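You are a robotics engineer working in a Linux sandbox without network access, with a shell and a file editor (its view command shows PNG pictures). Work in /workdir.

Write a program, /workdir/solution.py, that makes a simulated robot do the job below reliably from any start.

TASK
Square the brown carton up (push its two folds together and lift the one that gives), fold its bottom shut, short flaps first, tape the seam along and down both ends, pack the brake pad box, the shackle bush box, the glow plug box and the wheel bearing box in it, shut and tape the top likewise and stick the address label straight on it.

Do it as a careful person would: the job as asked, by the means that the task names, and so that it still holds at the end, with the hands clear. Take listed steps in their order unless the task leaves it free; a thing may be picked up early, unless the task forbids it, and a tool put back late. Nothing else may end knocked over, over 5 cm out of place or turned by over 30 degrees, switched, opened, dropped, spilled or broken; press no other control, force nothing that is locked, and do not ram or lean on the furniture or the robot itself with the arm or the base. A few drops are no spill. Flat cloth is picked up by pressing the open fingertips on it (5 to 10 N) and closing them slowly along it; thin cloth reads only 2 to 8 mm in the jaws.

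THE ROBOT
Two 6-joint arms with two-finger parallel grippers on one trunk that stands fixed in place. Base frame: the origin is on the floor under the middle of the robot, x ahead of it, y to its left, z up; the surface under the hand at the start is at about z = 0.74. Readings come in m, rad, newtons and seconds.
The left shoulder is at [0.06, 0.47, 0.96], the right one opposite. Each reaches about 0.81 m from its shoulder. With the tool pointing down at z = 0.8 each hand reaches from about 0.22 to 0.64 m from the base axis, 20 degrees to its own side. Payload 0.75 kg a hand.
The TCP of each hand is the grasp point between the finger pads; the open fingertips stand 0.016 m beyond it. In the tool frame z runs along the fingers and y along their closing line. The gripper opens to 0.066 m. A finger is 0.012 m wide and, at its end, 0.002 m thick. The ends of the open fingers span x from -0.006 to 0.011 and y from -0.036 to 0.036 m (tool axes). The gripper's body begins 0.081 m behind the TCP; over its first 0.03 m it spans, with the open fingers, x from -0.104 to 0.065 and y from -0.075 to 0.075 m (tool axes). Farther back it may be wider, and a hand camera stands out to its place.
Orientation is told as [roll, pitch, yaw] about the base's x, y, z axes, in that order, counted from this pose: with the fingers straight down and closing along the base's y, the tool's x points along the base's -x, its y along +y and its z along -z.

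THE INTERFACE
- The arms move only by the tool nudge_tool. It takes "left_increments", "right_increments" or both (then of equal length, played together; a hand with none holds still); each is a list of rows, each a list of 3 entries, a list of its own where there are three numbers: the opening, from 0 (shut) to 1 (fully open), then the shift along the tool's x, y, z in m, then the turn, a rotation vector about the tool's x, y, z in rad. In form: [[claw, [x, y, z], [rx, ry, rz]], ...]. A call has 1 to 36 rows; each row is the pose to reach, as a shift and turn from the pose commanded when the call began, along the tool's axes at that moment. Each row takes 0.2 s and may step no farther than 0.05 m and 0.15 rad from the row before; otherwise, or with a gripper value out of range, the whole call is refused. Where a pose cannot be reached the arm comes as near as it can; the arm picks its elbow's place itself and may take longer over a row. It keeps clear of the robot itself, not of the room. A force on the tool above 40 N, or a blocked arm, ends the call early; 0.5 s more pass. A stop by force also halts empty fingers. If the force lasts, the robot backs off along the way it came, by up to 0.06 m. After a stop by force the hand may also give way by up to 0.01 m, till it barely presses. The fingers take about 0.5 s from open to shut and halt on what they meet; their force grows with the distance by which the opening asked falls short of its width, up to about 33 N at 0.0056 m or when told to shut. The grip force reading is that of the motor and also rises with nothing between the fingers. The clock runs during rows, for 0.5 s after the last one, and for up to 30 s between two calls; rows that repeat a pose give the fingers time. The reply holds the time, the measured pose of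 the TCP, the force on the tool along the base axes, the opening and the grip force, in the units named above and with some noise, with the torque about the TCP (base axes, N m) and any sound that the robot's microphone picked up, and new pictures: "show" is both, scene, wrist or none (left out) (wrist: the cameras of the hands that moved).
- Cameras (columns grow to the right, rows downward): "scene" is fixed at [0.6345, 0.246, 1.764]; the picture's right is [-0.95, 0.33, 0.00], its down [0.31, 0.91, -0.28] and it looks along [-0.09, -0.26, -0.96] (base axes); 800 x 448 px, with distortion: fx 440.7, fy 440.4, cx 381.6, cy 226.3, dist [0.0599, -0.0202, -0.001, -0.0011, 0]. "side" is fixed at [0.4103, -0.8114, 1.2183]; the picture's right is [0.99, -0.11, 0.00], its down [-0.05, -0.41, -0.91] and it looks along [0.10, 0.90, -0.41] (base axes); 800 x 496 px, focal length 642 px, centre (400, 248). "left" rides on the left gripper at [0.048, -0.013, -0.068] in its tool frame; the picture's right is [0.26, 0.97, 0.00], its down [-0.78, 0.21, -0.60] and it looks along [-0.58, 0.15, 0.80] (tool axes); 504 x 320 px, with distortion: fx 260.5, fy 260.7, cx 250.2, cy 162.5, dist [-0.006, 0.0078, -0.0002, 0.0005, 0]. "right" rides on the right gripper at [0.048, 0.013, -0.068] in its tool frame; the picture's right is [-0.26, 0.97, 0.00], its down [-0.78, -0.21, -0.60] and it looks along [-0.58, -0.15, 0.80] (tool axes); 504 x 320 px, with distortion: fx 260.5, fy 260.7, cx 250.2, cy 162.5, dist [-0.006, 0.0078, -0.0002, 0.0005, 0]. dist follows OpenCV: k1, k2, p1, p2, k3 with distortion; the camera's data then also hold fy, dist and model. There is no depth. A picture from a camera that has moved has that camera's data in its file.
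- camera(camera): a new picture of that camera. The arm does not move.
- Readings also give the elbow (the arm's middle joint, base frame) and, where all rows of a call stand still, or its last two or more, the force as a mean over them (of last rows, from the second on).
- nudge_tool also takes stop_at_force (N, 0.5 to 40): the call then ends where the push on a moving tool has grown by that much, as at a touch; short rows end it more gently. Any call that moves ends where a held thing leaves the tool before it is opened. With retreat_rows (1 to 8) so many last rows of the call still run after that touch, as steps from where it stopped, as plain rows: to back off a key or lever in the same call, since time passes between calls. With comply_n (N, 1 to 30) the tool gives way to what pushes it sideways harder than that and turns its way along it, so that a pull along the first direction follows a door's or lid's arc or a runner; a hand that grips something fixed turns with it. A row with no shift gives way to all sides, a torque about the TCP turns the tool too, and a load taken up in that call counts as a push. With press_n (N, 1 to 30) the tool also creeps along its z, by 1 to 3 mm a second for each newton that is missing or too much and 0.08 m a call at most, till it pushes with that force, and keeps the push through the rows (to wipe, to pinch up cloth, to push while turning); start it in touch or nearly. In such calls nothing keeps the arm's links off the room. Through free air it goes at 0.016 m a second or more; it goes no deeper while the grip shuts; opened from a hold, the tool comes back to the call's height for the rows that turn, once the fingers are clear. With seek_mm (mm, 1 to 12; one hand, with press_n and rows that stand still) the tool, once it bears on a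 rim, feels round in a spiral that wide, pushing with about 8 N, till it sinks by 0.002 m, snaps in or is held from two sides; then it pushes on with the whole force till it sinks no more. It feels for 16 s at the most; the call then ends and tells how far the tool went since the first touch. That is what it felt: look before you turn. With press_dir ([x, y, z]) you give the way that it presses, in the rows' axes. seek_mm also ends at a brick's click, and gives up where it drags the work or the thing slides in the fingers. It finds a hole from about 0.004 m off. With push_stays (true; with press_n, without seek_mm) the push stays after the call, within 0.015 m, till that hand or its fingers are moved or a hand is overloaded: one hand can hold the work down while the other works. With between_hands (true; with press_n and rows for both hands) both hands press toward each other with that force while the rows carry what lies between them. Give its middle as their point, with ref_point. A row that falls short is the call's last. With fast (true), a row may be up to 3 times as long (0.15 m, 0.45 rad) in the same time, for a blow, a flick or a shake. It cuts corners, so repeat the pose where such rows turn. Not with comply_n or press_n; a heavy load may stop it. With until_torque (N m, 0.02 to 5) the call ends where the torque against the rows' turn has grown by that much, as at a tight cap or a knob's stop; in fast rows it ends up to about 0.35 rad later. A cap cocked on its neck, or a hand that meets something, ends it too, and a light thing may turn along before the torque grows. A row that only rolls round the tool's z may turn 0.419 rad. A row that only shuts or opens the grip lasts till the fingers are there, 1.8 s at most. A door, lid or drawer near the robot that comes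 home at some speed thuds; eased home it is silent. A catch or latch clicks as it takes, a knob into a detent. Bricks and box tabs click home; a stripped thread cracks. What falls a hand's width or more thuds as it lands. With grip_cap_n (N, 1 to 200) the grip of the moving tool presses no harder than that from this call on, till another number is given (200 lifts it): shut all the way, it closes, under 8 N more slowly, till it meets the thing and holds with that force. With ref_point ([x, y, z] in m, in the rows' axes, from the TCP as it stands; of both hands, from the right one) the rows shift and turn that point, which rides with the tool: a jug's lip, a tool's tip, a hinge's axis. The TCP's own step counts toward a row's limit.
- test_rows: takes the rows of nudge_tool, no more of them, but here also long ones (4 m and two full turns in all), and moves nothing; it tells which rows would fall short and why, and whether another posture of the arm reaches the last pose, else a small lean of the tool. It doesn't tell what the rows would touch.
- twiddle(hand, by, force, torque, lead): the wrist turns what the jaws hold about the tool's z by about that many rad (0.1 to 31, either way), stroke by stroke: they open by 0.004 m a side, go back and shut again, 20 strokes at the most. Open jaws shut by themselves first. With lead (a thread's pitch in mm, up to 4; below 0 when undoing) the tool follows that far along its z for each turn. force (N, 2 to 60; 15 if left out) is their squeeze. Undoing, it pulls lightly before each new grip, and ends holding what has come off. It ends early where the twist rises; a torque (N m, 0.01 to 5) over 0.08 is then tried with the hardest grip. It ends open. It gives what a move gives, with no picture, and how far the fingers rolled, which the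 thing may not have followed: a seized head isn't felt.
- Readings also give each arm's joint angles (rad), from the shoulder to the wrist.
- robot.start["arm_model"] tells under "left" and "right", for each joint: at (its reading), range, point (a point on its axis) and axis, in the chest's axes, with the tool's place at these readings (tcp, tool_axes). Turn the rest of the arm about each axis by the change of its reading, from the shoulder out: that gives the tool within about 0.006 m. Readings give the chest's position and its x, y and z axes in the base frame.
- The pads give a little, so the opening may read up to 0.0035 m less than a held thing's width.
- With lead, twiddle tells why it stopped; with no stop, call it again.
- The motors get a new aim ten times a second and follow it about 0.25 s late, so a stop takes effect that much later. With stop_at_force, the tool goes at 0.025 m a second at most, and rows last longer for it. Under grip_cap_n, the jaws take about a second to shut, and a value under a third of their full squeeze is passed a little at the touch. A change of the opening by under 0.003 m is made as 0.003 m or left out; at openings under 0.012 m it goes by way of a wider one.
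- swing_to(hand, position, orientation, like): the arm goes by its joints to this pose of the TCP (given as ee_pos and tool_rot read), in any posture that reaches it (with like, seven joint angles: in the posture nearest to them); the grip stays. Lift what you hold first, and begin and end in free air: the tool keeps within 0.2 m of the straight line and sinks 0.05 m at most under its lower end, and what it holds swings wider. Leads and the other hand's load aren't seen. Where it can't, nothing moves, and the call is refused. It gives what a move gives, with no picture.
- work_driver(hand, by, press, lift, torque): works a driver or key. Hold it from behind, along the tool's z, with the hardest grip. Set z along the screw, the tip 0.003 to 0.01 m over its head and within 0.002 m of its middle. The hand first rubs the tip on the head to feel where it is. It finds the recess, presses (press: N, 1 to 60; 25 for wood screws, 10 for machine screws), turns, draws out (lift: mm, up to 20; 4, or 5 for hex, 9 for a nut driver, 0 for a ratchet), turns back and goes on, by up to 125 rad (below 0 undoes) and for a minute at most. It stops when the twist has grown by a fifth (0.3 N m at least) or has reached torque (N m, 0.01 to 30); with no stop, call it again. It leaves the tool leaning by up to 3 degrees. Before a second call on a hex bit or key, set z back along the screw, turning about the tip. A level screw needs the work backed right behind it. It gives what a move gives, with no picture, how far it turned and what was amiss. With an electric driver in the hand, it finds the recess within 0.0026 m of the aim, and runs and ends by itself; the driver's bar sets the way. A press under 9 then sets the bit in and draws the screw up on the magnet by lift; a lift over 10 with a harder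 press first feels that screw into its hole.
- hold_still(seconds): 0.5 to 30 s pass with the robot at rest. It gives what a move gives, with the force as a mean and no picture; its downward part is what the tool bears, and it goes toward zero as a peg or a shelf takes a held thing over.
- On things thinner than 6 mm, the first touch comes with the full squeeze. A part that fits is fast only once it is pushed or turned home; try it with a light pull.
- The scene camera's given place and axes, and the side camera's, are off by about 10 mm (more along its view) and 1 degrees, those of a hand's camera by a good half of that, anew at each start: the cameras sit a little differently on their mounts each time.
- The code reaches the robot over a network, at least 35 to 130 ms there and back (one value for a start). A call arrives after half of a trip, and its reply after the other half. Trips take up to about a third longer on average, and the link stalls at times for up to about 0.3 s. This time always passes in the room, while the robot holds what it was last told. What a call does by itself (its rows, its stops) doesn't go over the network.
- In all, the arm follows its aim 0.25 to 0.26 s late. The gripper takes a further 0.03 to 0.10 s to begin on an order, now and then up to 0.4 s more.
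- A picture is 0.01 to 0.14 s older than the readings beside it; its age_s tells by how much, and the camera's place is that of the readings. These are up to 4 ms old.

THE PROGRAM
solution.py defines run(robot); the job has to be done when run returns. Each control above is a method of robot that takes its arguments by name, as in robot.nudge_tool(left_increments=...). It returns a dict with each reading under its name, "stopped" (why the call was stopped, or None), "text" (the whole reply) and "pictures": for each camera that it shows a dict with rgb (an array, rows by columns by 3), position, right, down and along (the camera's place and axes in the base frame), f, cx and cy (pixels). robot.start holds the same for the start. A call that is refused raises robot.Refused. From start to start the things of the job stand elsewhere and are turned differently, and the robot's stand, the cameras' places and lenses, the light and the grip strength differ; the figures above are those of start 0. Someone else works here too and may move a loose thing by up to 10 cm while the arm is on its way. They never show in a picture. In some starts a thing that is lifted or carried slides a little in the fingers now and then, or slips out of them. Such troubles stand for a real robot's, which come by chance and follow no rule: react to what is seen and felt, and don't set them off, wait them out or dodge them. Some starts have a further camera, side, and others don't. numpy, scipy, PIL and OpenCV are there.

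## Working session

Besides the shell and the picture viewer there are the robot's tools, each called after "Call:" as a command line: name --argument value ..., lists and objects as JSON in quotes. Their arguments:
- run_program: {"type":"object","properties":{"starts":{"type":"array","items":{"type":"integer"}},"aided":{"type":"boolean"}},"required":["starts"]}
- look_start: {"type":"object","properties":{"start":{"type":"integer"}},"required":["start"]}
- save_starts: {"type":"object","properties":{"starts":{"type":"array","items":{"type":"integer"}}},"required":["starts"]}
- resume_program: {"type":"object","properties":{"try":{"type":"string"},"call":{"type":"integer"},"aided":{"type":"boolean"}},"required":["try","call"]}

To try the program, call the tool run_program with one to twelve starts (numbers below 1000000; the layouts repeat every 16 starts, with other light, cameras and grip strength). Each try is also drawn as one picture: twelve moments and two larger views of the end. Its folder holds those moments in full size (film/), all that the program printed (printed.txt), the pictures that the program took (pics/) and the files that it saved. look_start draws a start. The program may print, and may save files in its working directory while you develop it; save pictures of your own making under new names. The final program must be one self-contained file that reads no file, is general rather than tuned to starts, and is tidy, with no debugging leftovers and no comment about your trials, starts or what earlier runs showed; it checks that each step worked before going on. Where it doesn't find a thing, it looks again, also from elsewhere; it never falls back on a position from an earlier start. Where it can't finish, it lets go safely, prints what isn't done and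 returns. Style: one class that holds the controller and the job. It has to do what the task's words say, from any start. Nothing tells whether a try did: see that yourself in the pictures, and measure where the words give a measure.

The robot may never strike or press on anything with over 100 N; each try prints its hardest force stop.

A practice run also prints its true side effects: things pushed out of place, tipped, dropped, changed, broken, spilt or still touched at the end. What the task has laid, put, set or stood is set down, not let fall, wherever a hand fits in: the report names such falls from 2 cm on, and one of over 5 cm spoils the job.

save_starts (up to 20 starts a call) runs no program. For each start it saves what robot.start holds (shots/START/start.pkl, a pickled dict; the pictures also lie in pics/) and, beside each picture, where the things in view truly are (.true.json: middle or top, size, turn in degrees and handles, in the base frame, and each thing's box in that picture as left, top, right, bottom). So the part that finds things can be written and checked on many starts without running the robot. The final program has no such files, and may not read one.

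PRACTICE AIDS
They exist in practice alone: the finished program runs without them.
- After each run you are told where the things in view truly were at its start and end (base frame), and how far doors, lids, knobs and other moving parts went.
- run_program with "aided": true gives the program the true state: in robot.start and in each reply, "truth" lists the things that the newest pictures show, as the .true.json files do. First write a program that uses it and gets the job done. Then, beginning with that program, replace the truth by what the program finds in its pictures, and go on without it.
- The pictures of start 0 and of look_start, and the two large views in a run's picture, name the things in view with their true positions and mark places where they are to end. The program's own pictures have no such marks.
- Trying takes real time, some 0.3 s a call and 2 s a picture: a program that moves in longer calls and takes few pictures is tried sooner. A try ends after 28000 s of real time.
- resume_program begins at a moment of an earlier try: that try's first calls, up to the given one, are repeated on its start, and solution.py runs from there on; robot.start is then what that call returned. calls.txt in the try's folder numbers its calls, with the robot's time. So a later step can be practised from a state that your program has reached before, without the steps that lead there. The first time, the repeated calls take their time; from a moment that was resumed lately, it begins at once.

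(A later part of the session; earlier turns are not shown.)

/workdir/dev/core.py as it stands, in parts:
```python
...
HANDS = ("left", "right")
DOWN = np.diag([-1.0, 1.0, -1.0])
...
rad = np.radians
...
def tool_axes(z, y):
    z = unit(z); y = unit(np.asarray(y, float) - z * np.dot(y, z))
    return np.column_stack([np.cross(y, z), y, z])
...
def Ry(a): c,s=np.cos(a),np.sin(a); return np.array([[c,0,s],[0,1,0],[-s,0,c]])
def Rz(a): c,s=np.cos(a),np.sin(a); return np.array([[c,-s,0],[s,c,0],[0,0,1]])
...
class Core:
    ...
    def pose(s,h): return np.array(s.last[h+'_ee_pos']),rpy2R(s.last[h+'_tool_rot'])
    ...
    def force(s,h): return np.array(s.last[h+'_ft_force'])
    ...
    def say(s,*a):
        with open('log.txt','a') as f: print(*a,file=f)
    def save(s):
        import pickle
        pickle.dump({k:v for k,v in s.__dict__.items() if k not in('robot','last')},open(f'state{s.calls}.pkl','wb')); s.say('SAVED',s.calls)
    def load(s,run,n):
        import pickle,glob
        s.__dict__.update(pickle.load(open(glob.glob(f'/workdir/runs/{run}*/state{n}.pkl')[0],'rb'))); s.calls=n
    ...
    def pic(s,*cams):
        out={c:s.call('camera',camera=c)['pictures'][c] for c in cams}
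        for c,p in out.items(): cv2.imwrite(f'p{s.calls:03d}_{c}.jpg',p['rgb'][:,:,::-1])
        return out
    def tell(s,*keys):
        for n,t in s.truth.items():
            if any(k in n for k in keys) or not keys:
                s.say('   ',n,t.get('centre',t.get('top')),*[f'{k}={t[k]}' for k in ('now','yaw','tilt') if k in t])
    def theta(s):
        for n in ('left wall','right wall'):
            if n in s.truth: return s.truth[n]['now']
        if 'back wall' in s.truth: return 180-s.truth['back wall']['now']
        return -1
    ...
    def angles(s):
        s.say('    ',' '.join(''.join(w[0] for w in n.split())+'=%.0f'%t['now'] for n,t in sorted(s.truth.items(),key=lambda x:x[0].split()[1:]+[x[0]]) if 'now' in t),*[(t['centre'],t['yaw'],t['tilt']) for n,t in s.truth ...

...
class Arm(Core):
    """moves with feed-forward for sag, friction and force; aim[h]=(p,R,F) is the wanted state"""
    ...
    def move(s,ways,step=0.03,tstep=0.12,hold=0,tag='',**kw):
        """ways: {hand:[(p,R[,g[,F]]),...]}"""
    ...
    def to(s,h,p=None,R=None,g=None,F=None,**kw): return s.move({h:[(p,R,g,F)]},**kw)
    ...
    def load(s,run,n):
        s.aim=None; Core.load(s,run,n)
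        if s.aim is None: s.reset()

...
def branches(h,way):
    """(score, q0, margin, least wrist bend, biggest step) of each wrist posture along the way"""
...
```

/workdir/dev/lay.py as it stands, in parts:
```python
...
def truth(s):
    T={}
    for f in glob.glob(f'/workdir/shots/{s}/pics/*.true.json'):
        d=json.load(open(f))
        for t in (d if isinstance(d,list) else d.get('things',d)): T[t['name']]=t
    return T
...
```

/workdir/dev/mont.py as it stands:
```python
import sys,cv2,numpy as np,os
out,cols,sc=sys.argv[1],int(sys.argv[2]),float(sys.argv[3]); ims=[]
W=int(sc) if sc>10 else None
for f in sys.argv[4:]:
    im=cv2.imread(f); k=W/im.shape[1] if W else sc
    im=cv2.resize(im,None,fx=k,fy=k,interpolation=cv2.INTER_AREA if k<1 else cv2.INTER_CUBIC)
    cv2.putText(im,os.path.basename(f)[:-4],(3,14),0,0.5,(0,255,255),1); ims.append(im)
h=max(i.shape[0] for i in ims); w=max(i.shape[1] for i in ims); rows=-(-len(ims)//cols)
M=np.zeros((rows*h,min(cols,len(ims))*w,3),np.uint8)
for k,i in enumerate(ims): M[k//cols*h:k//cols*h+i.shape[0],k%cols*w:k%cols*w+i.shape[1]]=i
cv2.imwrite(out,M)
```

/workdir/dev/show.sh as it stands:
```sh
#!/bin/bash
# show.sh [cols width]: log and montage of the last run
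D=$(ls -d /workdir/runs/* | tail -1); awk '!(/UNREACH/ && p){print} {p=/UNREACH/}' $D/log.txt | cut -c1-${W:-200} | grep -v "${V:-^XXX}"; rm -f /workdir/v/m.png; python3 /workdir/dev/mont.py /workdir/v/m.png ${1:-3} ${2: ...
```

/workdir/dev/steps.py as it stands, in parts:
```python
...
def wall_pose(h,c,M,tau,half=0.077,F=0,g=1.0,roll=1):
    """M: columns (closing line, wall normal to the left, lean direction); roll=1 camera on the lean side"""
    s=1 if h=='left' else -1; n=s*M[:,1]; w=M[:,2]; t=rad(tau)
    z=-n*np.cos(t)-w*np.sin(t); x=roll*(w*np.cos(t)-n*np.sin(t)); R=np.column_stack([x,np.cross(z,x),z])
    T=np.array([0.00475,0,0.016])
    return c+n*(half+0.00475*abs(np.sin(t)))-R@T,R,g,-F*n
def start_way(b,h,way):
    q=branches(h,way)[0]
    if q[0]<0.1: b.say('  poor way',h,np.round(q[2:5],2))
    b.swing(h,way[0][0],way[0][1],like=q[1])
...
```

Call:
resume_program --try "050_start12" --call 20 --aided true

```text
start 12: the program ran to its end; ended at 65 s after 26 calls; force stops 0; side effects: carton is still touched; carton back is still touched; carton back top is still touched; picture: runs/053_start12/film.png
truly, at the start (base frame, m): brown carton middle [0.455, -0.025, 0.742], turned -90.0 degrees; brake pad box middle [0.33, 0.177, 0.759], turned -94.0 degrees; brown carton inside top [0.41, -0.025, 0.818], turned -90.0 degrees; shackle bush box middle [0.678, 0.224, 0.76], turned 68.0 degrees; glow plug box middle [0.415, 0.177, 0.752], turned -91.0 degrees; wheel bearing box middle [0.542, 0.268, 0.751], turned 94.0 degrees; address label middle [0.39, 0.317, 0.815], turned -90.0 degrees; brown carton front bottom flap middle [0.366, -0.025, 0.742], turned to 0.0 degrees (shut 90.0, open 0.0); brown carton left bottom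 flap middle [0.37, 0.01, 0.748], turned to 0.0 degrees (shut 90.0, open 0.0); brown carton back bottom flap middle [0.366, -0.175, 0.751], turned to 0.0 degrees (shut 90.0, open 0.0); brown carton left wall middle [0.455, 0.01, 0.748], turned to 2.0 degrees (shut 90.0, open 0.0); brown carton back wall middle [0.455, -0.175, 0.751], turned to 178.0 degrees (shut 90.0, open 0.0); brown carton right bottom flap middle [0.37, -0.21, 0.744], turned to -0.0 degrees (shut 90.0, open 0.0); brown carton right wall middle [0.455, -0.21, 0.744], turned to 2.0 degrees (shut 90.0, open 0.0); brown carton left top flap middle [0.54, 0.01, 0.748], turned to 0.0 degrees (shut 90.0, open 0.0); brown carton front top flap middle [0.544, -0.025, 0.742], turned to 0.0 degrees (shut 90.0, open 0.0)
truly, at the end (base frame, m): brown carton middle [0.435, -0.026, 0.85], turned 85.0 degrees; brake pad box middle [0.33, 0.177, 0.759], turned -94.0 degrees; shackle bush box middle [0.678, 0.224, 0.76], turned 68.0 degrees; glow plug box middle [0.415, 0.177, 0.752], turned -91.0 degrees; wheel bearing box middle [0.542, 0.268, 0.751], turned 94.0 degrees; address label middle [0.39, 0.317, 0.815], turned -90.0 degrees; brown carton back wall middle [0.421, -0.172, 0.892], turned to 59.0 degrees (shut 90.0, open 0.0); brown carton back top flap middle [0.51, -0.18, 0.892], turned to -0.0 degrees (shut 90.0, open 0.0); brown carton left wall middle [0.426, -0.125, 0.98], turned to 121.0 degrees (shut 90.0, open 0.0); brown carton left top flap middle [0.51, -0.133, 0.98], turned to 0.0 degrees (shut 90.0, open 0.0); brown carton front bottom flap middle [0.346, -0.018, 0.85], turned to 0.0 degrees (shut 90.0, open 0.0); brown carton back bottom flap middle [0.333, -0.164, 0.892], turned to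 0.0 degrees (shut 90.0, open 0.0); brown carton front top flap middle [0.523, -0.034, 0.85], turned to 0.1 degrees (shut 90.0, open 0.0); brown carton left bottom flap middle [0.341, -0.118, 0.98], turned to 0.0 degrees (shut 90.0, open 0.0); brown carton right wall middle [0.43, -0.073, 0.763], turned to 121.0 degrees (shut 90.0, open 0.0); brown carton right bottom flap middle [0.346, -0.065, 0.763], turned to 0.0 degrees (shut 90.0, open 0.0)
truly, parts that move: brown carton front bottom flap turns from 90 (shut) to 0 (open) degrees: 0 at the start, 0 to 0 on the way, 0 at the end; brown carton left bottom flap turns from 90 (shut) to 0 (open) degrees: 0 at the start, 0 to 0 on the way, 0 at the end; brown carton back bottom flap turns from 90 (shut) to 0 (open) degrees: 0 at the start, 0 to 0 on the way, 0 at the end; brown carton left wall turns from 90 (shut) to 0 (open) degrees: 2 at the start, 2 to 121 on the way, 121 at the end; brown carton back wall turns from 90 (shut) to 0 (open) degrees: 178 at the start, 59 to 178 on the way, 59 at the end; brown carton right bottom flap turns from 90 (shut) to 0 (open) degrees: -0 at the start, -0 to -0 on the way, 0 at the end; brown carton right wall turns from 90 (shut) to 0 (open) degrees: 2 at the start, 2 to 121 on the way, 121 at the end; brown carton left top flap turns from 90 (shut) to 0 (open) degrees: 0 at the start, 0 to 0 on the way, 0 at the end
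```

```bash
cd /workdir; bash dev/show.sh 4 400
```

```text
21 t38  l:[0.439,0.049,1.005] e[-1,1,-2] F[7,-5,1] o0.000 r:[0.442,-0.265,0.856] e[2,1,-2] F[0,-1,-3] o0.066
22 t40  r:[0.444,-0.297,0.955] e[4,0,-3] F[0,0,-3] o0.066
23 t44 swing q[0.61,0.55,1.5,1.37,0.88,-1.84] l:[0.441,0.016,0.961] e[0,0,-2] F[1,-1,2] o0.000
24 t48 swing q[0.21,0.17,2.33,-1.17,-1.04,-0.51] r:[0.422,-0.233,0.963] e[-1,0,6] F[0,1,3] o0.066
25 t49  l:[0.442,0.016,0.86] e[1,1,-3] F[2,0,2] o0.000 r:[0.425,-0.234,0.857] e[2,-1,-1] F[-3,-1,2] o0.066
26 t50  l:[0.44,-0.017,0.861] e[0,-4,-2] F[-4,4,2] o0.000 r:[0.423,-0.202,0.856] e[-1,3,-1] F[-3,0,3] o0.066
27 t51  l:[0.439,-0.022,0.86] e[-1,-4,-3] F[-6,10,2] o0.000 r:[0.423,-0.196,0.856] e[-1,4,-1] F[-5,-6,3] o0.066
     bbf=0 fbf=0 lbf=0 rbf=0 btf=-0 ftf=0 ltf=-0 bw=86 lw=94 rw=94 ([0.442, -0.038, 0.853], 88.0, 94)
    back wall [0.435, -0.192, 0.853] now=85.5
SAVED 30
31 t53  l:[0.439,-0.023,0.874] e[-1,-5,1] F[3,1,-4] o0.000 r:[0.42,-0.197,0.866] e[-4,4,-2] F[3,-2,-7] o0.066
     bbf=0 fbf=0 lbf=0 rbf=0 btf=-0 ftf=0 ltf=-0 bw=82 lw=98 rw=98 ([0.442, -0.039, 0.853], 87.0, 94)
    back wall [0.432, -0.192, 0.863] now=82.2
33 t54  l:[0.438,-0.024,0.887] e[-2,-7,4] F[6,-1,-3] o0.000 r:[0.421,-0.196,0.874] e[-4,4,-3] F[3,-2,-6] o0.066
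     bbf=0 fbf=0 lbf=0 rbf=0 btf=-0 ftf=0 ltf=-0 bw=79 lw=101 rw=101 ([0.442, -0.039, 0.853], 91.0, 94)
    back wall [0.432, -0.192, 0.872] now=79.1
35 t56  l:[0.434,-0.026,0.906] e[-6,-8,3] F[2,0,-4] o0.000 r:[0.419,-0.193,0.894] e[-5,7,-3] F[2,-2,-5] o0.066
     bbf=0 fbf=0 lbf=0 rbf=0 btf=-0 ftf=0 ltf=0 bw=71 lw=109 rw=109 ([0.44, -0.04, 0.853], 86.0, 94)
    back wall [0.43, -0.188, 0.892] now=71.2
37 t57  l:[0.43,-0.026,0.923] e[-10,-9,0] F[0,1,-4] o0.000 r:[0.418,-0.192,0.915] e[-6,8,-2] F[4,1,-5] o0.066
     bbf=0 fbf=0 lbf=0 rbf=0 btf=-0 ftf=0 ltf=0 bw=67 lw=113 rw=113 ([0.441, -0.044, 0.853], 160.0, 90)
    back wall [0.429, -0.186, 0.911] now=67.4
39 t59  l:[0.43,-0.027,0.924] e[-10,-9,1] F[1,1,-3] o0.000 r:[0.42,-0.192,0.918] e[-5,8,-1] F[-1,0,-5] o0.066
     bbf=0 fbf=0 lbf=0 rbf=0 btf=-0 ftf=0 ltf=0 bw=66 lw=114 rw=114 ([0.441, -0.044, 0.853], 124.0, 90)
    back wall [0.425, -0.185, 0.913] now=66.1
41 t60  l:[0.43,-0.027,0.925] e[-10,-9,2] F[1,2,-3] o0.000 r:[0.422,-0.194,0.92] e[-5,7,-1] F[-1,-1,-5] o0.066
     bbf=0 fbf=0 lbf=0 btf=-0 ftf=0 ltf=0 rtf=1 bw=66 lw=114 rw=114 ([0.439, -0.046, 0.852], -98.0, 89)
    back wall [0.421, -0.185, 0.915] now=65.9
43 t62  l:[0.431,-0.027,0.926] e[-9,-9,3] F[1,1,-2] o0.000 r:[0.427,-0.196,0.922] e[-3,5,-1] F[-4,-3,1] o0.066
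     bbf=0 fbf=0 lbf=0 rbf=0 btf=-0 ftf=0 ltf=0 bw=62 lw=118 rw=118 ([0.436, -0.026, 0.85], 88.0, 104)
    back wall [0.432, -0.175, 0.885] now=61.9
45 t64  l:[0.431,-0.027,0.927] e[-9,-10,4] F[2,0,-2] o0.000 r:[0.431,-0.194,0.922] e[-3,6,-1] F[-5,-3,0] o0.066
     bbf=0 fbf=0 lbf=0 rbf=0 btf=-0 ftf=0 ltf=0 bw=59 lw=121 rw=121 ([0.435, -0.026, 0.85], 85.0, 104)
    back wall [0.421, -0.172, 0.892] now=59.0
```

View /workdir/v/m.png

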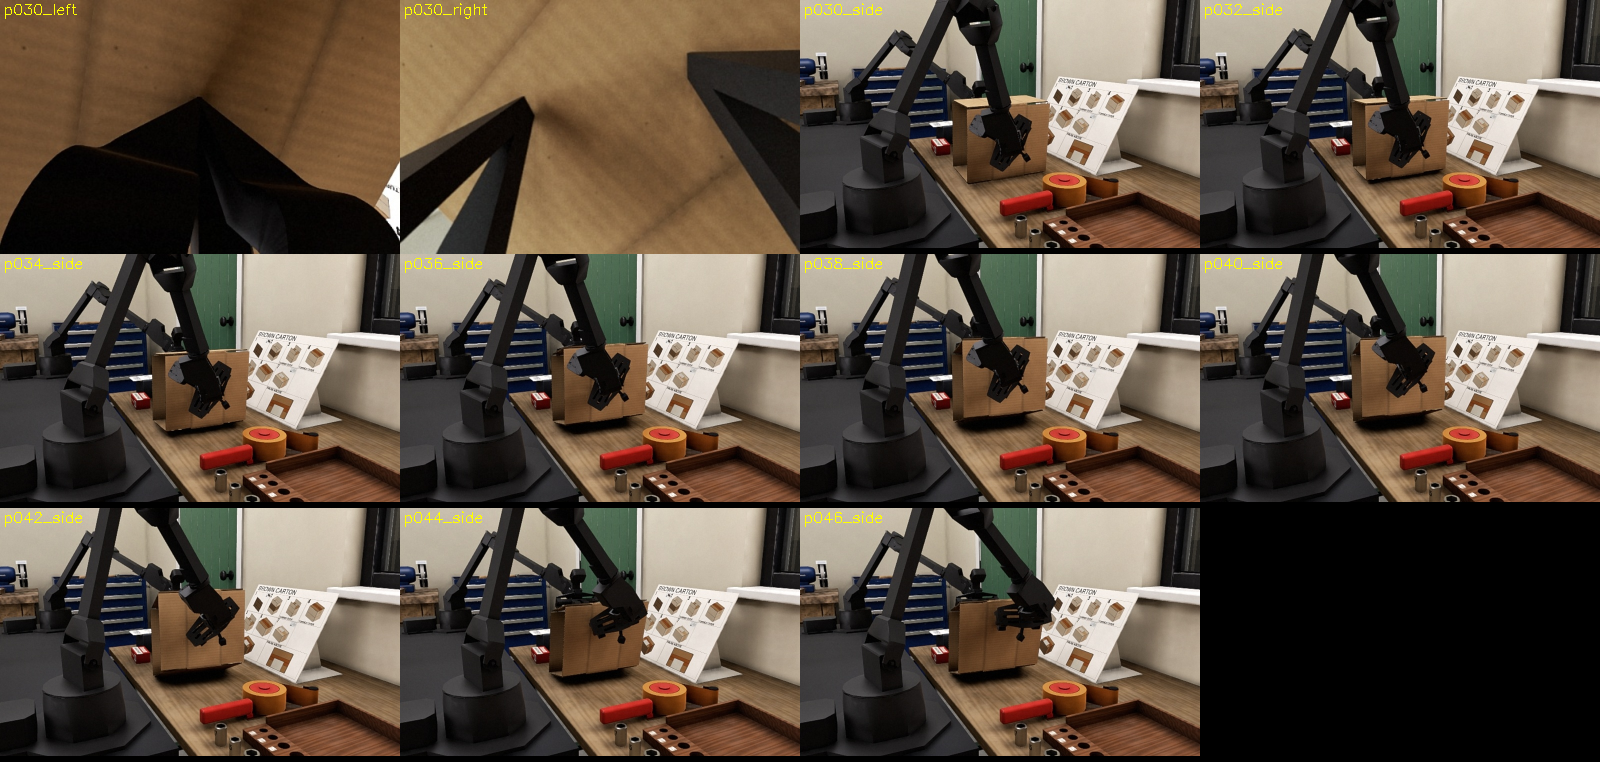

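```bash
cd /workdir; cat > solution.py <<'EOF'
import sys; sys.path.insert(0,'/workdir/dev')
from steps import *
def run(robot):
    b=Arm(robot); b.load('050',20); h='right'; b.report=lambda *a:None
    b.move({'left':[(b.aim['left'][0]+[0,0.1,0.03],None,0)],'right':[(b.aim['right'][0]+[0,-0.02,0.05],None,0)]})
    T=np.array([0.005,0,0.016])
    for g in (0,1):
      for tilt in (0,25,-25):
        R=Ry(rad(tilt))@DOWN; c=np.array([0.42,-0.28,0.74])-R@T; out=[]
        b.to(h,c+0.03*Z,R,g)
        for dz,F in ((0.015,0),(0,20)):
            b.to(h,c+dz*Z,R,g,-F*Z,step=0.01); fs=[]
            for s in (1,-1,1):
                b.to(h,c+dz*Z+0.045*s*X,R,g,-F*Z,step=0.008); fs.append(b.force(h)); 
            out.append(((fs[2]-fs[1])[0]/2,(fs[2]+fs[1])[2]/2,b.pose(h)[0][2]-c[2]))
        b.say(g,tilt,np.round(out,3).tolist(),'mu %.2f'%(-(out[1][0]-out[0][0])/(out[1][1]-out[0][1])))
        b.to(h,c+0.03*Z,R,g)
EOF
```

```text
(no output)
```

Call:
resume_program --try "050_start12" --call 20

```text
start 12: the program ran to its end; ended at 152 s after 61 calls; force stops 12, the hardest at 56 N; side effects: none; picture: runs/054_start12/film.png
truly, at the start (base frame, m): brown carton middle [0.455, -0.025, 0.742], turned -90.0 degrees; brake pad box middle [0.33, 0.177, 0.759], turned -94.0 degrees; brown carton inside top [0.41, -0.025, 0.818], turned -90.0 degrees; shackle bush box middle [0.678, 0.224, 0.76], turned 68.0 degrees; glow plug box middle [0.415, 0.177, 0.752], turned -91.0 degrees; wheel bearing box middle [0.542, 0.268, 0.751], turned 94.0 degrees; address label middle [0.39, 0.317, 0.815], turned -90.0 degrees; brown carton front bottom flap middle [0.366, -0.025, 0.742], turned to 0.0 degrees (shut 90.0, open 0.0); brown carton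 left bottom flap middle [0.37, 0.01, 0.748], turned to 0.0 degrees (shut 90.0, open 0.0); brown carton back bottom flap middle [0.366, -0.175, 0.751], turned to 0.0 degrees (shut 90.0, open 0.0); brown carton left wall middle [0.455, 0.01, 0.748], turned to 2.0 degrees (shut 90.0, open 0.0); brown carton back wall middle [0.455, -0.175, 0.751], turned to 178.0 degrees (shut 90.0, open 0.0); brown carton right bottom flap middle [0.37, -0.21, 0.744], turned to -0.0 degrees (shut 90.0, open 0.0); brown carton right wall middle [0.455, -0.21, 0.744], turned to 2.0 degrees (shut 90.0, open 0.0); brown carton left top flap middle [0.54, 0.01, 0.748], turned to 0.0 degrees (shut 90.0, open 0.0); brown carton front top flap middle [0.544, -0.025, 0.742], turned to 0.0 degrees (shut 90.0, open 0.0)
truly, at the end (base frame, m): brown carton middle [0.44, -0.032, 0.853], turned 88.0 degrees; brake pad box middle [0.33, 0.177, 0.759], turned -94.0 degrees; shackle bush box middle [0.678, 0.224, 0.76], turned 68.0 degrees; glow plug box middle [0.415, 0.177, 0.752], turned -91.0 degrees; wheel bearing box middle [0.542, 0.268, 0.751], turned 94.0 degrees; address label middle [0.39, 0.317, 0.815], turned -90.0 degrees; brown carton back wall middle [0.434, -0.186, 0.853], turned to 87.4 degrees (shut 90.0, open 0.0); red tape gun middle [0.469, -0.397, 0.769], turned -4.0 degrees; brown carton back bottom flap middle [0.345, -0.182, 0.853], turned to 0.0 degrees (shut 90.0, open 0.0); brown carton back top flap middle [0.523, -0.19, 0.853], turned to -0.0 degrees (shut 90.0, open 0.0); brown carton right wall middle [0.437, -0.104, 0.742], turned to 92.6 degrees (shut 90.0, open 0.0); brown carton right bottom flap middle [0.352, -0.1, 0.742], turned to 0.0 degrees (shut 90.0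, open 0.0); brown carton left wall middle [0.437, -0.114, 0.965], turned to 92.6 degrees (shut 90.0, open 0.0); brown carton right top flap middle [0.522, -0.108, 0.742], turned to 0.6 degrees (shut 90.0, open 0.0); brown carton front bottom flap middle [0.351, -0.029, 0.853], turned to 0.0 degrees (shut 90.0, open 0.0); brown carton front top flap middle [0.529, -0.036, 0.853], turned to 0.1 degrees (shut 90.0, open 0.0)
truly, parts that move: brown carton front bottom flap turns from 90 (shut) to 0 (open) degrees: 0 at the start, 0 to 0 on the way, 0 at the end; brown carton left bottom flap turns from 90 (shut) to 0 (open) degrees: 0 at the start, 0 to 0 on the way, 0 at the end; brown carton back bottom flap turns from 90 (shut) to 0 (open) degrees: 0 at the start, 0 to 0 on the way, 0 at the end; brown carton left wall turns from 90 (shut) to 0 (open) degrees: 2 at the start, 2 to 92.6 on the way, 92.6 at the end; brown carton back wall turns from 90 (shut) to 0 (open) degrees: 178 at the start, 87.4 to 178 on the way, 87.4 at the end; brown carton right bottom flap turns from 90 (shut) to 0 (open) degrees: -0 at the start, -0 to -0 on the way, 0 at the end; brown carton right wall turns from 90 (shut) to 0 (open) degrees: 2 at the start, 2 to 92.6 on the way, 92.6 at the end; brown carton left top flap turns from 90 (shut) to 0 (open) degrees: 0 at the start, 0 to 0 on the way, -0 at the end
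```

```bash
cd /workdir; cat $(ls -d runs/* | tail -1)/log.txt
```

```text
0 0 [[-5.25, -0.15, 0.012], [-4.2, 4.3, -0.001]] mu -0.24
0 25 [[-6.9, -0.65, 0.023], [-3.5, 4.55, 0.001]] mu -0.65
0 -25 [[-4.3, -0.4, 0.023], [-8.05, 7.6, 0.002]] mu 0.47
1 0 [[-5.35, -1.1, 0.021], [-3.9, 5.1, -0.001]] mu -0.23
1 25 [[-6.65, 0.2, 0.024], [-3.65, 4.3, 0.001]] mu -0.73
1 -25 [[-4.35, -0.85, 0.023], [-7.8, 8.3, 0.004]] mu 0.38
```

```bash
cd /workdir; cat > solution.py <<'EOF'
import sys; sys.path.insert(0,'/workdir/dev')
from steps import *
def run(robot):
    b=Arm(robot); b.load('053',30)
    def look(*c): b.pic(*(c or ('side',))); b.angles(); b.tell('back wall')
    c=np.array([0.437,-0.109,0.852]); yaw=rad(-2)
    def at(h,c,az,half=0.077,F=14): return wall_pose(h,np.array(c),Rz(yaw)@Ry(rad(az if h=='right' else 0)),25,half,F,float(h=='right'),roll=-1)
    def do(*a,**k): b.move({h:[at(h,*a)] for h in HANDS},**k)
    do(c,-60,step=0.005,hold=2); look()
    for z in (0.02,0.07):
        do(c+z*Z,-60,step=0.01); look()
    for az in (-40,-15,10,30):
        do(c+0.07*Z,az,tstep=0.05); look()
    b.save()
EOF
```

```text
(no output)
```

Call:
resume_program --try "053_start12" --call 30 --aided true

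```text
start 12: the program ran to its end; ended at 66 s after 14 calls; force stops 0; side effects: carton is still touched; carton back is still touched; carton back top is still touched; picture: runs/055_start12/film.png
truly, at the start (base frame, m): brown carton middle [0.455, -0.025, 0.742], turned -90.0 degrees; brake pad box middle [0.33, 0.177, 0.759], turned -94.0 degrees; brown carton inside top [0.41, -0.025, 0.818], turned -90.0 degrees; shackle bush box middle [0.678, 0.224, 0.76], turned 68.0 degrees; glow plug box middle [0.415, 0.177, 0.752], turned -91.0 degrees; wheel bearing box middle [0.542, 0.268, 0.751], turned 94.0 degrees; address label middle [0.39, 0.317, 0.815], turned -90.0 degrees; brown carton front bottom flap middle [0.366, -0.025, 0.742], turned to 0.0 degrees (shut 90.0, open 0.0); brown carton left bottom flap middle [0.37, 0.01, 0.748], turned to 0.0 degrees (shut 90.0, open 0.0); brown carton back bottom flap middle [0.366, -0.175, 0.751], turned to 0.0 degrees (shut 90.0, open 0.0); brown carton left wall middle [0.455, 0.01, 0.748], turned to 2.0 degrees (shut 90.0, open 0.0); brown carton back wall middle [0.455, -0.175, 0.751], turned to 178.0 degrees (shut 90.0, open 0.0); brown carton right bottom flap middle [0.37, -0.21, 0.744], turned to -0.0 degrees (shut 90.0, open 0.0); brown carton right wall middle [0.455, -0.21, 0.744], turned to 2.0 degrees (shut 90.0, open 0.0); brown carton left top flap middle [0.54, 0.01, 0.748], turned to 0.0 degrees (shut 90.0, open 0.0); brown carton front top flap middle [0.544, -0.025, 0.742], turned to 0.0 degrees (shut 90.0, open 0.0)
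truly, at the end (base frame, m): brown carton middle [0.405, -0.051, 0.852], turned 86.0 degrees; brake pad box middle [0.33, 0.177, 0.759], turned -94.0 degrees; brown carton inside top [0.356, -0.125, 0.846], turned 86.0 degrees; shackle bush box middle [0.678, 0.224, 0.76], turned 68.0 degrees; glow plug box middle [0.415, 0.177, 0.752], turned -91.0 degrees; wheel bearing box middle [0.542, 0.268, 0.751], turned 94.0 degrees; address label middle [0.39, 0.317, 0.815], turned -90.0 degrees; brown carton back wall middle [0.398, -0.168, 0.95], turned to 45.0 degrees (shut 90.0, open 0.0); brown carton back top flap middle [0.486, -0.174, 0.95], turned to 0.0 degrees (shut 90.0, open 0.0); brown carton left wall middle [0.401, -0.116, 1.012], turned to 135.0 degrees (shut 90.0, open 0.0); brown carton left top flap middle [0.486, -0.122, 1.012], turned to 0.0 degrees (shut 90.0, open 0.0); brown carton front top flap middle [0.494, -0.057, 0.852], turned to -0.2 degrees (shut 90.0, open 0.0); brown carton back bottom flap middle [0.309, -0.162, 0.95], turned to -0.0 degrees (shut 90.0, open 0.0); brown carton front bottom flap middle [0.316, -0.046, 0.852], turned to 0.0 degrees (shut 90.0, open 0.0); brown carton left bottom flap middle [0.316, -0.111, 1.012], turned to 0.0 degrees (shut 90.0, open 0.0); brown carton right wall middle [0.402, -0.103, 0.79], turned to 135.0 degrees (shut 90.0, open 0.0)
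truly, parts that move: brown carton front bottom flap turns from 90 (shut) to 0 (open) degrees: 0 at the start, 0 to 0 on the way, 0 at the end; brown carton left bottom flap turns from 90 (shut) to 0 (open) degrees: 0 at the start, 0 to 0 on the way, 0 at the end; brown carton back bottom flap turns from 90 (shut) to 0 (open) degrees: 0 at the start, 0 to 0 on the way, -0 at the end; brown carton left wall turns from 90 (shut) to 0 (open) degrees: 2 at the start, 2 to 135 on the way, 135 at the end; brown carton back wall turns from 90 (shut) to 0 (open) degrees: 178 at the start, 45 to 178 on the way, 45 at the end; brown carton right bottom flap turns from 90 (shut) to 0 (open) degrees: -0 at the start, -0 to -0 on the way, 0 at the end; brown carton right wall turns from 90 (shut) to 0 (open) degrees: 2 at the start, 2 to 135 on the way, 135 at the end; brown carton left top flap turns from 90 (shut) to 0 (open) degrees: 0 at the start, 0 to 0 on the way, 0 at the end
```

```bash
cd /workdir; bash dev/show.sh 4 400
```

```text
31 t53  l:[0.44,-0.022,0.86] e[0,-4,-3] F[0,14,0] o0.000 r:[0.424,-0.196,0.856] e[-1,4,-2] F[-3,-14,0] o0.066
     bbf=0 fbf=0 lbf=0 rbf=0 btf=-0 ftf=0 ltf=-0 bw=86 lw=94 rw=94 ([0.442, -0.038, 0.853], 88.0, 95)
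    back wall [0.436, -0.192, 0.853] now=85.5
33 t54  l:[0.437,-0.026,0.891] e[-3,-8,8] F[5,7,-3] o0.000 r:[0.423,-0.195,0.878] e[-1,5,1] F[4,-11,-4] o0.066
     bbf=0 fbf=0 lbf=0 btf=-0 ftf=0 ltf=0 rtf=1 bw=74 lw=106 rw=106 ([0.434, -0.039, 0.853], 90.0, 97)
    back wall [0.435, -0.191, 0.876] now=73.8
35 t56  l:[0.411,-0.044,0.938] e[-29,-26,5] F[1,2,-3] o0.000 r:[0.411,-0.18,0.928] e[-13,20,0] F[4,-2,-5] o0.066
     bbf=-0 fbf=0 lbf=0 btf=-0 ftf=0 ltf=0 bw=45 lw=135 rw=135 ([0.399, -0.043, 0.85], 99.0, 104)
    back wall [0.419, -0.173, 0.927] now=45.0
37 t58  l:[0.41,-0.044,0.94] e[-30,-27,7] F[0,2,-2] o0.000 r:[0.413,-0.182,0.932] e[-14,18,1] F[0,-2,-6] o0.066
     bbf=-0 fbf=0 lbf=0 btf=-0 ftf=-0 ltf=0 bw=45 lw=135 rw=135 ([0.404, -0.042, 0.852], 107.0, 103)
    back wall [0.421, -0.172, 0.93] now=45.0
39 t61  l:[0.413,-0.043,0.941] e[-27,-26,8] F[0,4,-1] o0.000 r:[0.419,-0.183,0.933] e[-12,17,0] F[-5,-6,-1] o0.066
     bbf=-0 fbf=0 lbf=0 btf=-0 ftf=-0 ltf=0 bw=45 lw=135 rw=135 ([0.407, -0.042, 0.85], 89.0, 102)
    back wall [0.404, -0.171, 0.932] now=45.0
41 t64  l:[0.416,-0.041,0.942] e[-24,-24,9] F[1,5,-2] o0.000 r:[0.424,-0.183,0.934] e[-11,18,1] F[-6,-6,1] o0.066
     bbf=-0 fbf=0 lbf=0 btf=-0 ftf=-0 ltf=0 bw=45 lw=135 rw=135 ([0.406, -0.043, 0.851], 86.0, 99)
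    back wall [0.397, -0.168, 0.938] now=45.0
43 t66  l:[0.416,-0.041,0.942] e[-24,-23,9] F[2,4,-2] o0.000 r:[0.428,-0.181,0.934] e[-11,19,2] F[-5,-7,0] o0.066
     bbf=-0 fbf=0 lbf=0 btf=0 ftf=-0 ltf=0 bw=45 lw=135 rw=135 ([0.405, -0.051, 0.852], 86.0, 94)
    back wall [0.398, -0.168, 0.95] now=45.0
SAVED 44
```

View /workdir/v/m.png

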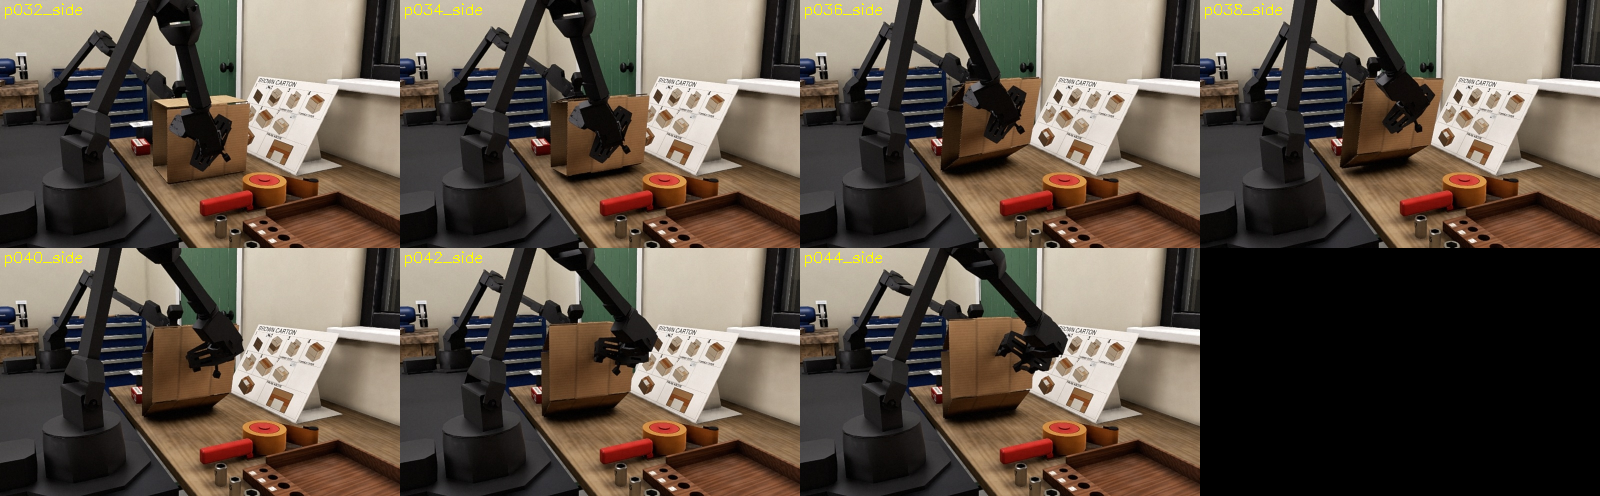

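```bash
cd /workdir; cat > solution.py <<'EOF'
import sys; sys.path.insert(0,'/workdir/dev')
from steps import *
def run(robot):
    b=Arm(robot); b.load('053',30); b.report=lambda *a:None
    c=np.array([0.437,-0.112,0.852]); yaw=rad(-2)
    def at(h,c,az,tau,g,roll,half,F):
        if h=='right': return wall_pose(h,np.array(c),Rz(yaw)@Ry(rad(-60)),25,half,F,1.0,roll=-1)
        return wall_pose(h,np.array(c),Rz(yaw)@Ry(rad(az)),tau,half,F,g,roll=roll)
    def do(*a,**k): b.move({h:[at(h,*a)] for h in HANDS},**k)
    for cfg in ((0,25,0.25,-1),(0,25,0,-1),(0,25,1,-1),(-60,25,1,-1),(-60,25,0,-1),(0,3,0,-1),(0,3,0.25,-1),(0,-12,0,-1),(0,-12,0.25,-1),(0,40,0.25,-1)):
        do(c,*cfg,0.095,0,hold=3); do(c,*cfg,0.077,8,step=0.006,hold=1); do(c+0.015*Z,*cfg,0.077,8,step=0.005,hold=2)
        b.pic('side'); b.say(cfg,b.truth['brown carton']['centre'],b.truth['back wall']['centre'],b.theta(),np.round(b.force('left')))
        do(c,*cfg,0.077,3,step=0.005); do(c,*cfg,0.095,0)
EOF
```

```text
(no output)
```

Call:
resume_program --try "053_start12" --call 30 --aided true

```text
start 12: the program ran to its end; ended at 122 s after 60 calls; force stops 0; side effects: carton is still touched; picture: runs/056_start12/film.png
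truly, at the start (base frame, m): brown carton middle [0.455, -0.025, 0.742], turned -90.0 degrees; brake pad box middle [0.33, 0.177, 0.759], turned -94.0 degrees; brown carton inside top [0.41, -0.025, 0.818], turned -90.0 degrees; shackle bush box middle [0.678, 0.224, 0.76], turned 68.0 degrees; glow plug box middle [0.415, 0.177, 0.752], turned -91.0 degrees; wheel bearing box middle [0.542, 0.268, 0.751], turned 94.0 degrees; address label middle [0.39, 0.317, 0.815], turned -90.0 degrees; brown carton front bottom flap middle [0.366, -0.025, 0.742], turned to 0.0 degrees (shut 90.0, open 0.0); brown carton left bottom flap middle [0.37, 0.01, 0.748], turned to 0.0 degrees (shut 90.0, open 0.0); brown carton back bottom flap middle [0.366, -0.175, 0.751], turned to 0.0 degrees (shut 90.0, open 0.0); brown carton left wall middle [0.455, 0.01, 0.748], turned to 2.0 degrees (shut 90.0, open 0.0); brown carton back wall middle [0.455, -0.175, 0.751], turned to 178.0 degrees (shut 90.0, open 0.0); brown carton right bottom flap middle [0.37, -0.21, 0.744], turned to -0.0 degrees (shut 90.0, open 0.0); brown carton right wall middle [0.455, -0.21, 0.744], turned to 2.0 degrees (shut 90.0, open 0.0); brown carton left top flap middle [0.54, 0.01, 0.748], turned to 0.0 degrees (shut 90.0, open 0.0); brown carton front top flap middle [0.544, -0.025, 0.742], turned to 0.0 degrees (shut 90.0, open 0.0)
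truly, at the end (base frame, m): brown carton middle [0.481, -0.035, 0.853], turned 94.0 degrees; brake pad box middle [0.33, 0.177, 0.759], turned -94.0 degrees; shackle bush box middle [0.678, 0.224, 0.76], turned 68.0 degrees; glow plug box middle [0.415, 0.177, 0.752], turned -91.0 degrees; wheel bearing box middle [0.542, 0.268, 0.751], turned 94.0 degrees; address label middle [0.39, 0.317, 0.815], turned -90.0 degrees; brown carton back bottom flap middle [0.404, -0.194, 0.853], turned to 0.5 degrees (shut 90.0, open 0.0); brown carton front bottom flap middle [0.393, -0.041, 0.853], turned to 0.0 degrees (shut 90.0, open 0.0); brown carton back wall middle [0.492, -0.188, 0.853], turned to 83.7 degrees (shut 90.0, open 0.0); brown carton front top flap middle [0.57, -0.028, 0.853], turned to 0.1 degrees (shut 90.0, open 0.0); brown carton left wall middle [0.488, -0.123, 0.964], turned to 96.3 degrees (shut 90.0, open 0.0); brown carton left bottom flap middle [0.403, -0.13, 0.964], turned to 0.0 degrees (shut 90.0, open 0.0); brown carton back top flap middle [0.581, -0.181, 0.853], turned to -0.0 degrees (shut 90.0, open 0.0); brown carton left top flap middle [0.572, -0.117, 0.964], turned to 0.0 degrees (shut 90.0, open 0.0); brown carton right wall middle [0.486, -0.099, 0.742], turned to 96.3 degrees (shut 90.0, open 0.0); brown carton right bottom flap middle [0.401, -0.105, 0.742], turned to 0.3 degrees (shut 90.0, open 0.0)
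truly, parts that move: brown carton front bottom flap turns from 90 (shut) to 0 (open) degrees: 0 at the start, 0 to 0 on the way, 0 at the end; brown carton left bottom flap turns from 90 (shut) to 0 (open) degrees: 0 at the start, 0 to 0 on the way, 0 at the end; brown carton back bottom flap turns from 90 (shut) to 0 (open) degrees: 0 at the start, 0 to 0.5 on the way, 0.5 at the end; brown carton left wall turns from 90 (shut) to 0 (open) degrees: 2 at the start, 2 to 107 on the way, 96.3 at the end; brown carton back wall turns from 90 (shut) to 0 (open) degrees: 178 at the start, 73 to 178 on the way, 83.7 at the end; brown carton right bottom flap turns from 90 (shut) to 0 (open) degrees: -0 at the start, -0 to 0.3 on the way, 0.3 at the end; brown carton right wall turns from 90 (shut) to 0 (open) degrees: 2 at the start, 2 to 107 on the way, 96.3 at the end; brown carton left top flap turns from 90 (shut) to 0 (open) degrees: 0 at the start, 0 to 0 on the way, 0 at the end
```

```bash
cd /workdir; cat $(ls -d runs/* | tail -1)/log.txt
```

```text
(0, 25, 0.25, -1) [0.439, -0.042, 0.853] [0.437, -0.195, 0.865] 100.5 [ 1.  7. -4.]
(0, 25, 0, -1) [0.442, -0.043, 0.853] [0.442, -0.196, 0.866] 101.6 [ 2.  4. -4.]
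(0, 25, 1, -1) [0.447, -0.041, 0.853] [0.445, -0.194, 0.864] 100.3 [ 1.  6. -3.]
(-60, 25, 1, -1) [0.45, -0.035, 0.853] [0.449, -0.189, 0.853] 93.2 [ 1. -0. -3.]
(-60, 25, 0, -1) [0.461, -0.036, 0.854] [0.45, -0.189, 0.855] 92.8 [-0.  3. -4.]
(0, 3, 0, -1) [0.458, -0.046, 0.862] [0.465, -0.199, 0.869] 101.9 [ 5.  4. -6.]
(0, 3, 0.25, -1) [0.461, -0.045, 0.863] [0.469, -0.198, 0.864] 99.4 [ 7.  4. -5.]
(0, -12, 0, -1) [0.46, -0.043, 0.863] [0.479, -0.195, 0.862] 101.7 [ 6.  4. -6.]
(0, -12, 0.25, -1) [0.462, -0.042, 0.865] [0.483, -0.194, 0.86] 99.7 [ 6.  6. -6.]
(0, 40, 0.25, -1) [0.482, -0.043, 0.852] [0.494, -0.195, 0.866] 107.0 [-1. 10. -2.]
```

```bash
cd /workdir; cat > solution.py <<'EOF'
import sys; sys.path.insert(0,'/workdir/dev')
from steps import *
def run(robot):
    b=Arm(robot); b.load('053',30); b.report=lambda *a:None
    c=np.array([0.437,-0.112,0.862])
    def at(h,c,tau,roll,half,F):
        if h=='right': return wall_pose(h,np.array(c),Ry(rad(0)),8,half,F,1.0,roll=-1)
        p,R,g,f=wall_pose(h,np.array(c),Ry(0),tau,half,F,0,roll=1)
        R2=R@Rz(rad(roll)); T=np.array([0.00475,0,0.016])
        return p+R@T-R2@T,R2,g,f
    def do(*a,**k): b.move({h:[at(h,*a)] for h in HANDS},**k)
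    do(c,25,180,0.11,0)
    for cfg in ((12,180),(18,180),(20,135),(20,90),(35,90),(20,0),(30,0),(40,0),(50,0)):
        do(c,*cfg,0.10,0,hold=1); do(c,*cfg,0.077,9,step=0.006,hold=1); do(c+0.015*Z,*cfg,0.077,9,step=0.005,hold=2)
        b.pic('side'); b.say(cfg,b.truth['brown carton']['centre'],b.truth['back wall']['centre'],b.theta(),np.round(b.force('left')))
        do(c,*cfg,0.077,3,step=0.005); do(c,*cfg,0.10,0)
EOF
```

```text
(no output)
```

Call:
resume_program --try "053_start12" --call 30 --aided true

```text
start 12: the program ran to its end; ended at 119 s after 55 calls; force stops 0; side effects: none; picture: runs/057_start12/film.png
truly, at the start (base frame, m): brown carton middle [0.455, -0.025, 0.742], turned -90.0 degrees; brake pad box middle [0.33, 0.177, 0.759], turned -94.0 degrees; brown carton inside top [0.41, -0.025, 0.818], turned -90.0 degrees; shackle bush box middle [0.678, 0.224, 0.76], turned 68.0 degrees; glow plug box middle [0.415, 0.177, 0.752], turned -91.0 degrees; wheel bearing box middle [0.542, 0.268, 0.751], turned 94.0 degrees; address label middle [0.39, 0.317, 0.815], turned -90.0 degrees; brown carton front bottom flap middle [0.366, -0.025, 0.742], turned to 0.0 degrees (shut 90.0, open 0.0); brown carton left bottom flap middle [0.37, 0.01, 0.748], turned to 0.0 degrees (shut 90.0, open 0.0); brown carton back bottom flap middle [0.366, -0.175, 0.751], turned to 0.0 degrees (shut 90.0, open 0.0); brown carton left wall middle [0.455, 0.01, 0.748], turned to 2.0 degrees (shut 90.0, open 0.0); brown carton back wall middle [0.455, -0.175, 0.751], turned to 178.0 degrees (shut 90.0, open 0.0); brown carton right bottom flap middle [0.37, -0.21, 0.744], turned to -0.0 degrees (shut 90.0, open 0.0); brown carton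 right wall middle [0.455, -0.21, 0.744], turned to 2.0 degrees (shut 90.0, open 0.0); brown carton left top flap middle [0.54, 0.01, 0.748], turned to 0.0 degrees (shut 90.0, open 0.0); brown carton front top flap middle [0.544, -0.025, 0.742], turned to 0.0 degrees (shut 90.0, open 0.0)
truly, at the end (base frame, m): brown carton middle [0.444, -0.05, 0.842], turned -92.0 degrees; brake pad box middle [0.33, 0.177, 0.759], turned -94.0 degrees; shackle bush box middle [0.678, 0.224, 0.76], turned 68.0 degrees; glow plug box middle [0.415, 0.177, 0.752], turned -91.0 degrees; wheel bearing box middle [0.542, 0.268, 0.751], turned 94.0 degrees; address label middle [0.39, 0.317, 0.815], turned -90.0 degrees; brown carton back wall middle [0.439, -0.203, 0.844], turned to 115.4 degrees (shut 90.0, open 0.0); brown carton back top flap middle [0.528, -0.206, 0.844], turned to -0.0 degrees (shut 90.0, open 0.0); brown carton front bottom flap middle [0.356, -0.047, 0.842], turned to 0.0 degrees (shut 90.0, open 0.0); brown carton back bottom flap middle [0.351, -0.201, 0.844], turned to 0.0 degrees (shut 90.0, open 0.0); brown carton left wall middle [0.443, -0.08, 0.944], turned to 64.6 degrees (shut 90.0, open 0.0); brown carton front top flap middle [0.533, -0.053, 0.842], turned to 0.0 degrees (shut 90.0, open 0.0); brown carton left bottom flap middle [0.359, -0.077, 0.944], turned to 0.0 degrees (shut 90.0, open 0.0); brown carton left top flap middle [0.528, -0.083, 0.944], turned to 0.0 degrees (shut 90.0, open 0.0); brown carton right wall middle [0.44, -0.174, 0.742], turned to 64.6 degrees (shut 90.0, open 0.0); brown carton right top flap middle [0.525, -0.177, 0.743], turned to 1.2 degrees (shut 90.0, open 0.0)
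truly, parts that move: brown carton front bottom flap turns from 90 (shut) to 0 (open) degrees: 0 at the start, 0 to 0 on the way, 0 at the end; brown carton left bottom flap turns from 90 (shut) to 0 (open) degrees: 0 at the start, 0 to 0 on the way, 0 at the end; brown carton back bottom flap turns from 90 (shut) to 0 (open) degrees: 0 at the start, 0 to 0 on the way, 0 at the end; brown carton left wall turns from 90 (shut) to 0 (open) degrees: 2 at the start, 2 to 94.5 on the way, 64.6 at the end; brown carton back wall turns from 90 (shut) to 0 (open) degrees: 178 at the start, 85.5 to 178 on the way, 115.4 at the end; brown carton right bottom flap turns from 90 (shut) to 0 (open) degrees: -0 at the start, -0 to 0.1 on the way, 0.1 at the end; brown carton right wall turns from 90 (shut) to 0 (open) degrees: 2 at the start, 2 to 94.5 on the way, 64.6 at the end; brown carton left top flap turns from 90 (shut) to 0 (open) degrees: 0 at the start, 0 to 0 on the way, 0 at the end
```

```bash
cd /workdir; cat $(ls -d runs/* | tail -1)/log.txt
```

```text
(12, 180) [0.446, -0.044, 0.862] [0.436, -0.197, 0.867] 83.9 [ 4.  3. -6.]
(18, 180) [0.445, -0.044, 0.913] [0.43, -0.188, 0.864] 53.9 [ 5. -2. -5.]
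(20, 135) [0.439, -0.049, 0.905] [0.431, -0.192, 0.852] 50.7 [ 4. -3. -4.]
(20, 90) [0.446, -0.051, 0.856] [0.435, -0.204, 0.855] 63.9 [ 3.  4. -6.]
(35, 90) [0.445, -0.053, 0.855] [0.435, -0.206, 0.853] 63.0 [ 0.  8. -5.]
(20, 0) [0.44, -0.048, 0.889] [0.432, -0.196, 0.851] 52.1 [ 4. -0. -5.]
(30, 0) [0.438, -0.047, 0.906] [0.43, -0.191, 0.854] 52.2 [-1.  2. -4.]
(40, 0) [0.443, -0.051, 0.871] [0.435, -0.203, 0.852] 55.0 [ 0.  6. -4.]
(50, 0) [0.446, -0.052, 0.873] [0.438, -0.203, 0.852] 56.5 [ 1.  5. -4.]
```

```bash
cd /workdir; cat >> dev/steps.py <<'EOF'
def stand_way(c0,goal,shift=0,pitch=15):
    """tube lying on a long wall, middle c0, to standing with the seam along x"""
    def at(a,psi,k,depth=0.025,g=0,dz=0):
        A=Rz(rad(psi))@Ry(rad(a)); c=np.array([*(c0[:2]+(np.array(goal)-c0[:2])*k),0.74+0.1255*np.sin(rad(a))+0.0765*np.cos(rad(a))+dz])
        z=Ry(rad(pitch))@X; R=tool_axes(z,np.cross(Y,z)); hinge=np.array([-0.0505,shift*(1-k),0.0755])
        return (c+A@(hinge-(0.075-depth+0.008)*z),A@R,g)
    return at
EOF
cat > solution.py <<'EOF'
import sys; sys.path.insert(0,'/workdir/dev')
from steps import *
def run(robot):
    b=Arm(robot); b.load('049',20); h='right'
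    def look(*c): b.pic(*(c or ('side',))); b.angles()
    at=stand_way(np.array([0.472,-0.092,0]),(0.42,-0.12),-0.02)
    up=lambda w,d:(w[0]+d*Z,*w[1:])
    pre=[up(at(0,0,0,-0.03,1),0.06),up(at(0,0,0,-0.03,1),-0.026),up(at(0,0,0,0.025,1),-0.014)]
    way=[at(0,0,0),at(15,-3,0.15,dz=0.003),at(30,-10,0.35,dz=0.005),at(45,-20,0.55,dz=0.005),at(60,-35,0.75,dz=0.005),at(75,-55,0.9,dz=0.005),at(86,-75,1,dz=0.005),at(90,-90,1,dz=0.004),at(90,-90,1)]
    b.say([np.round(x[2:5],2) for x in branches(h,pre+way)])
    start_way(b,h,pre+way)
    b.move({h:pre[1:]},step=0.02); look(); b.move({h:[way[0]]},hold=3); look()
    b.move({h:way[1:4]},step=0.02,tstep=0.08); look(); b.move({h:way[4:6]},step=0.02,tstep=0.08); look(); b.move({h:way[6:]},step=0.02,tstep=0.08,hold=2); look('side','scene'); b.tell('carton','wall'); b.save()
EOF
```

```text
(no output)
```

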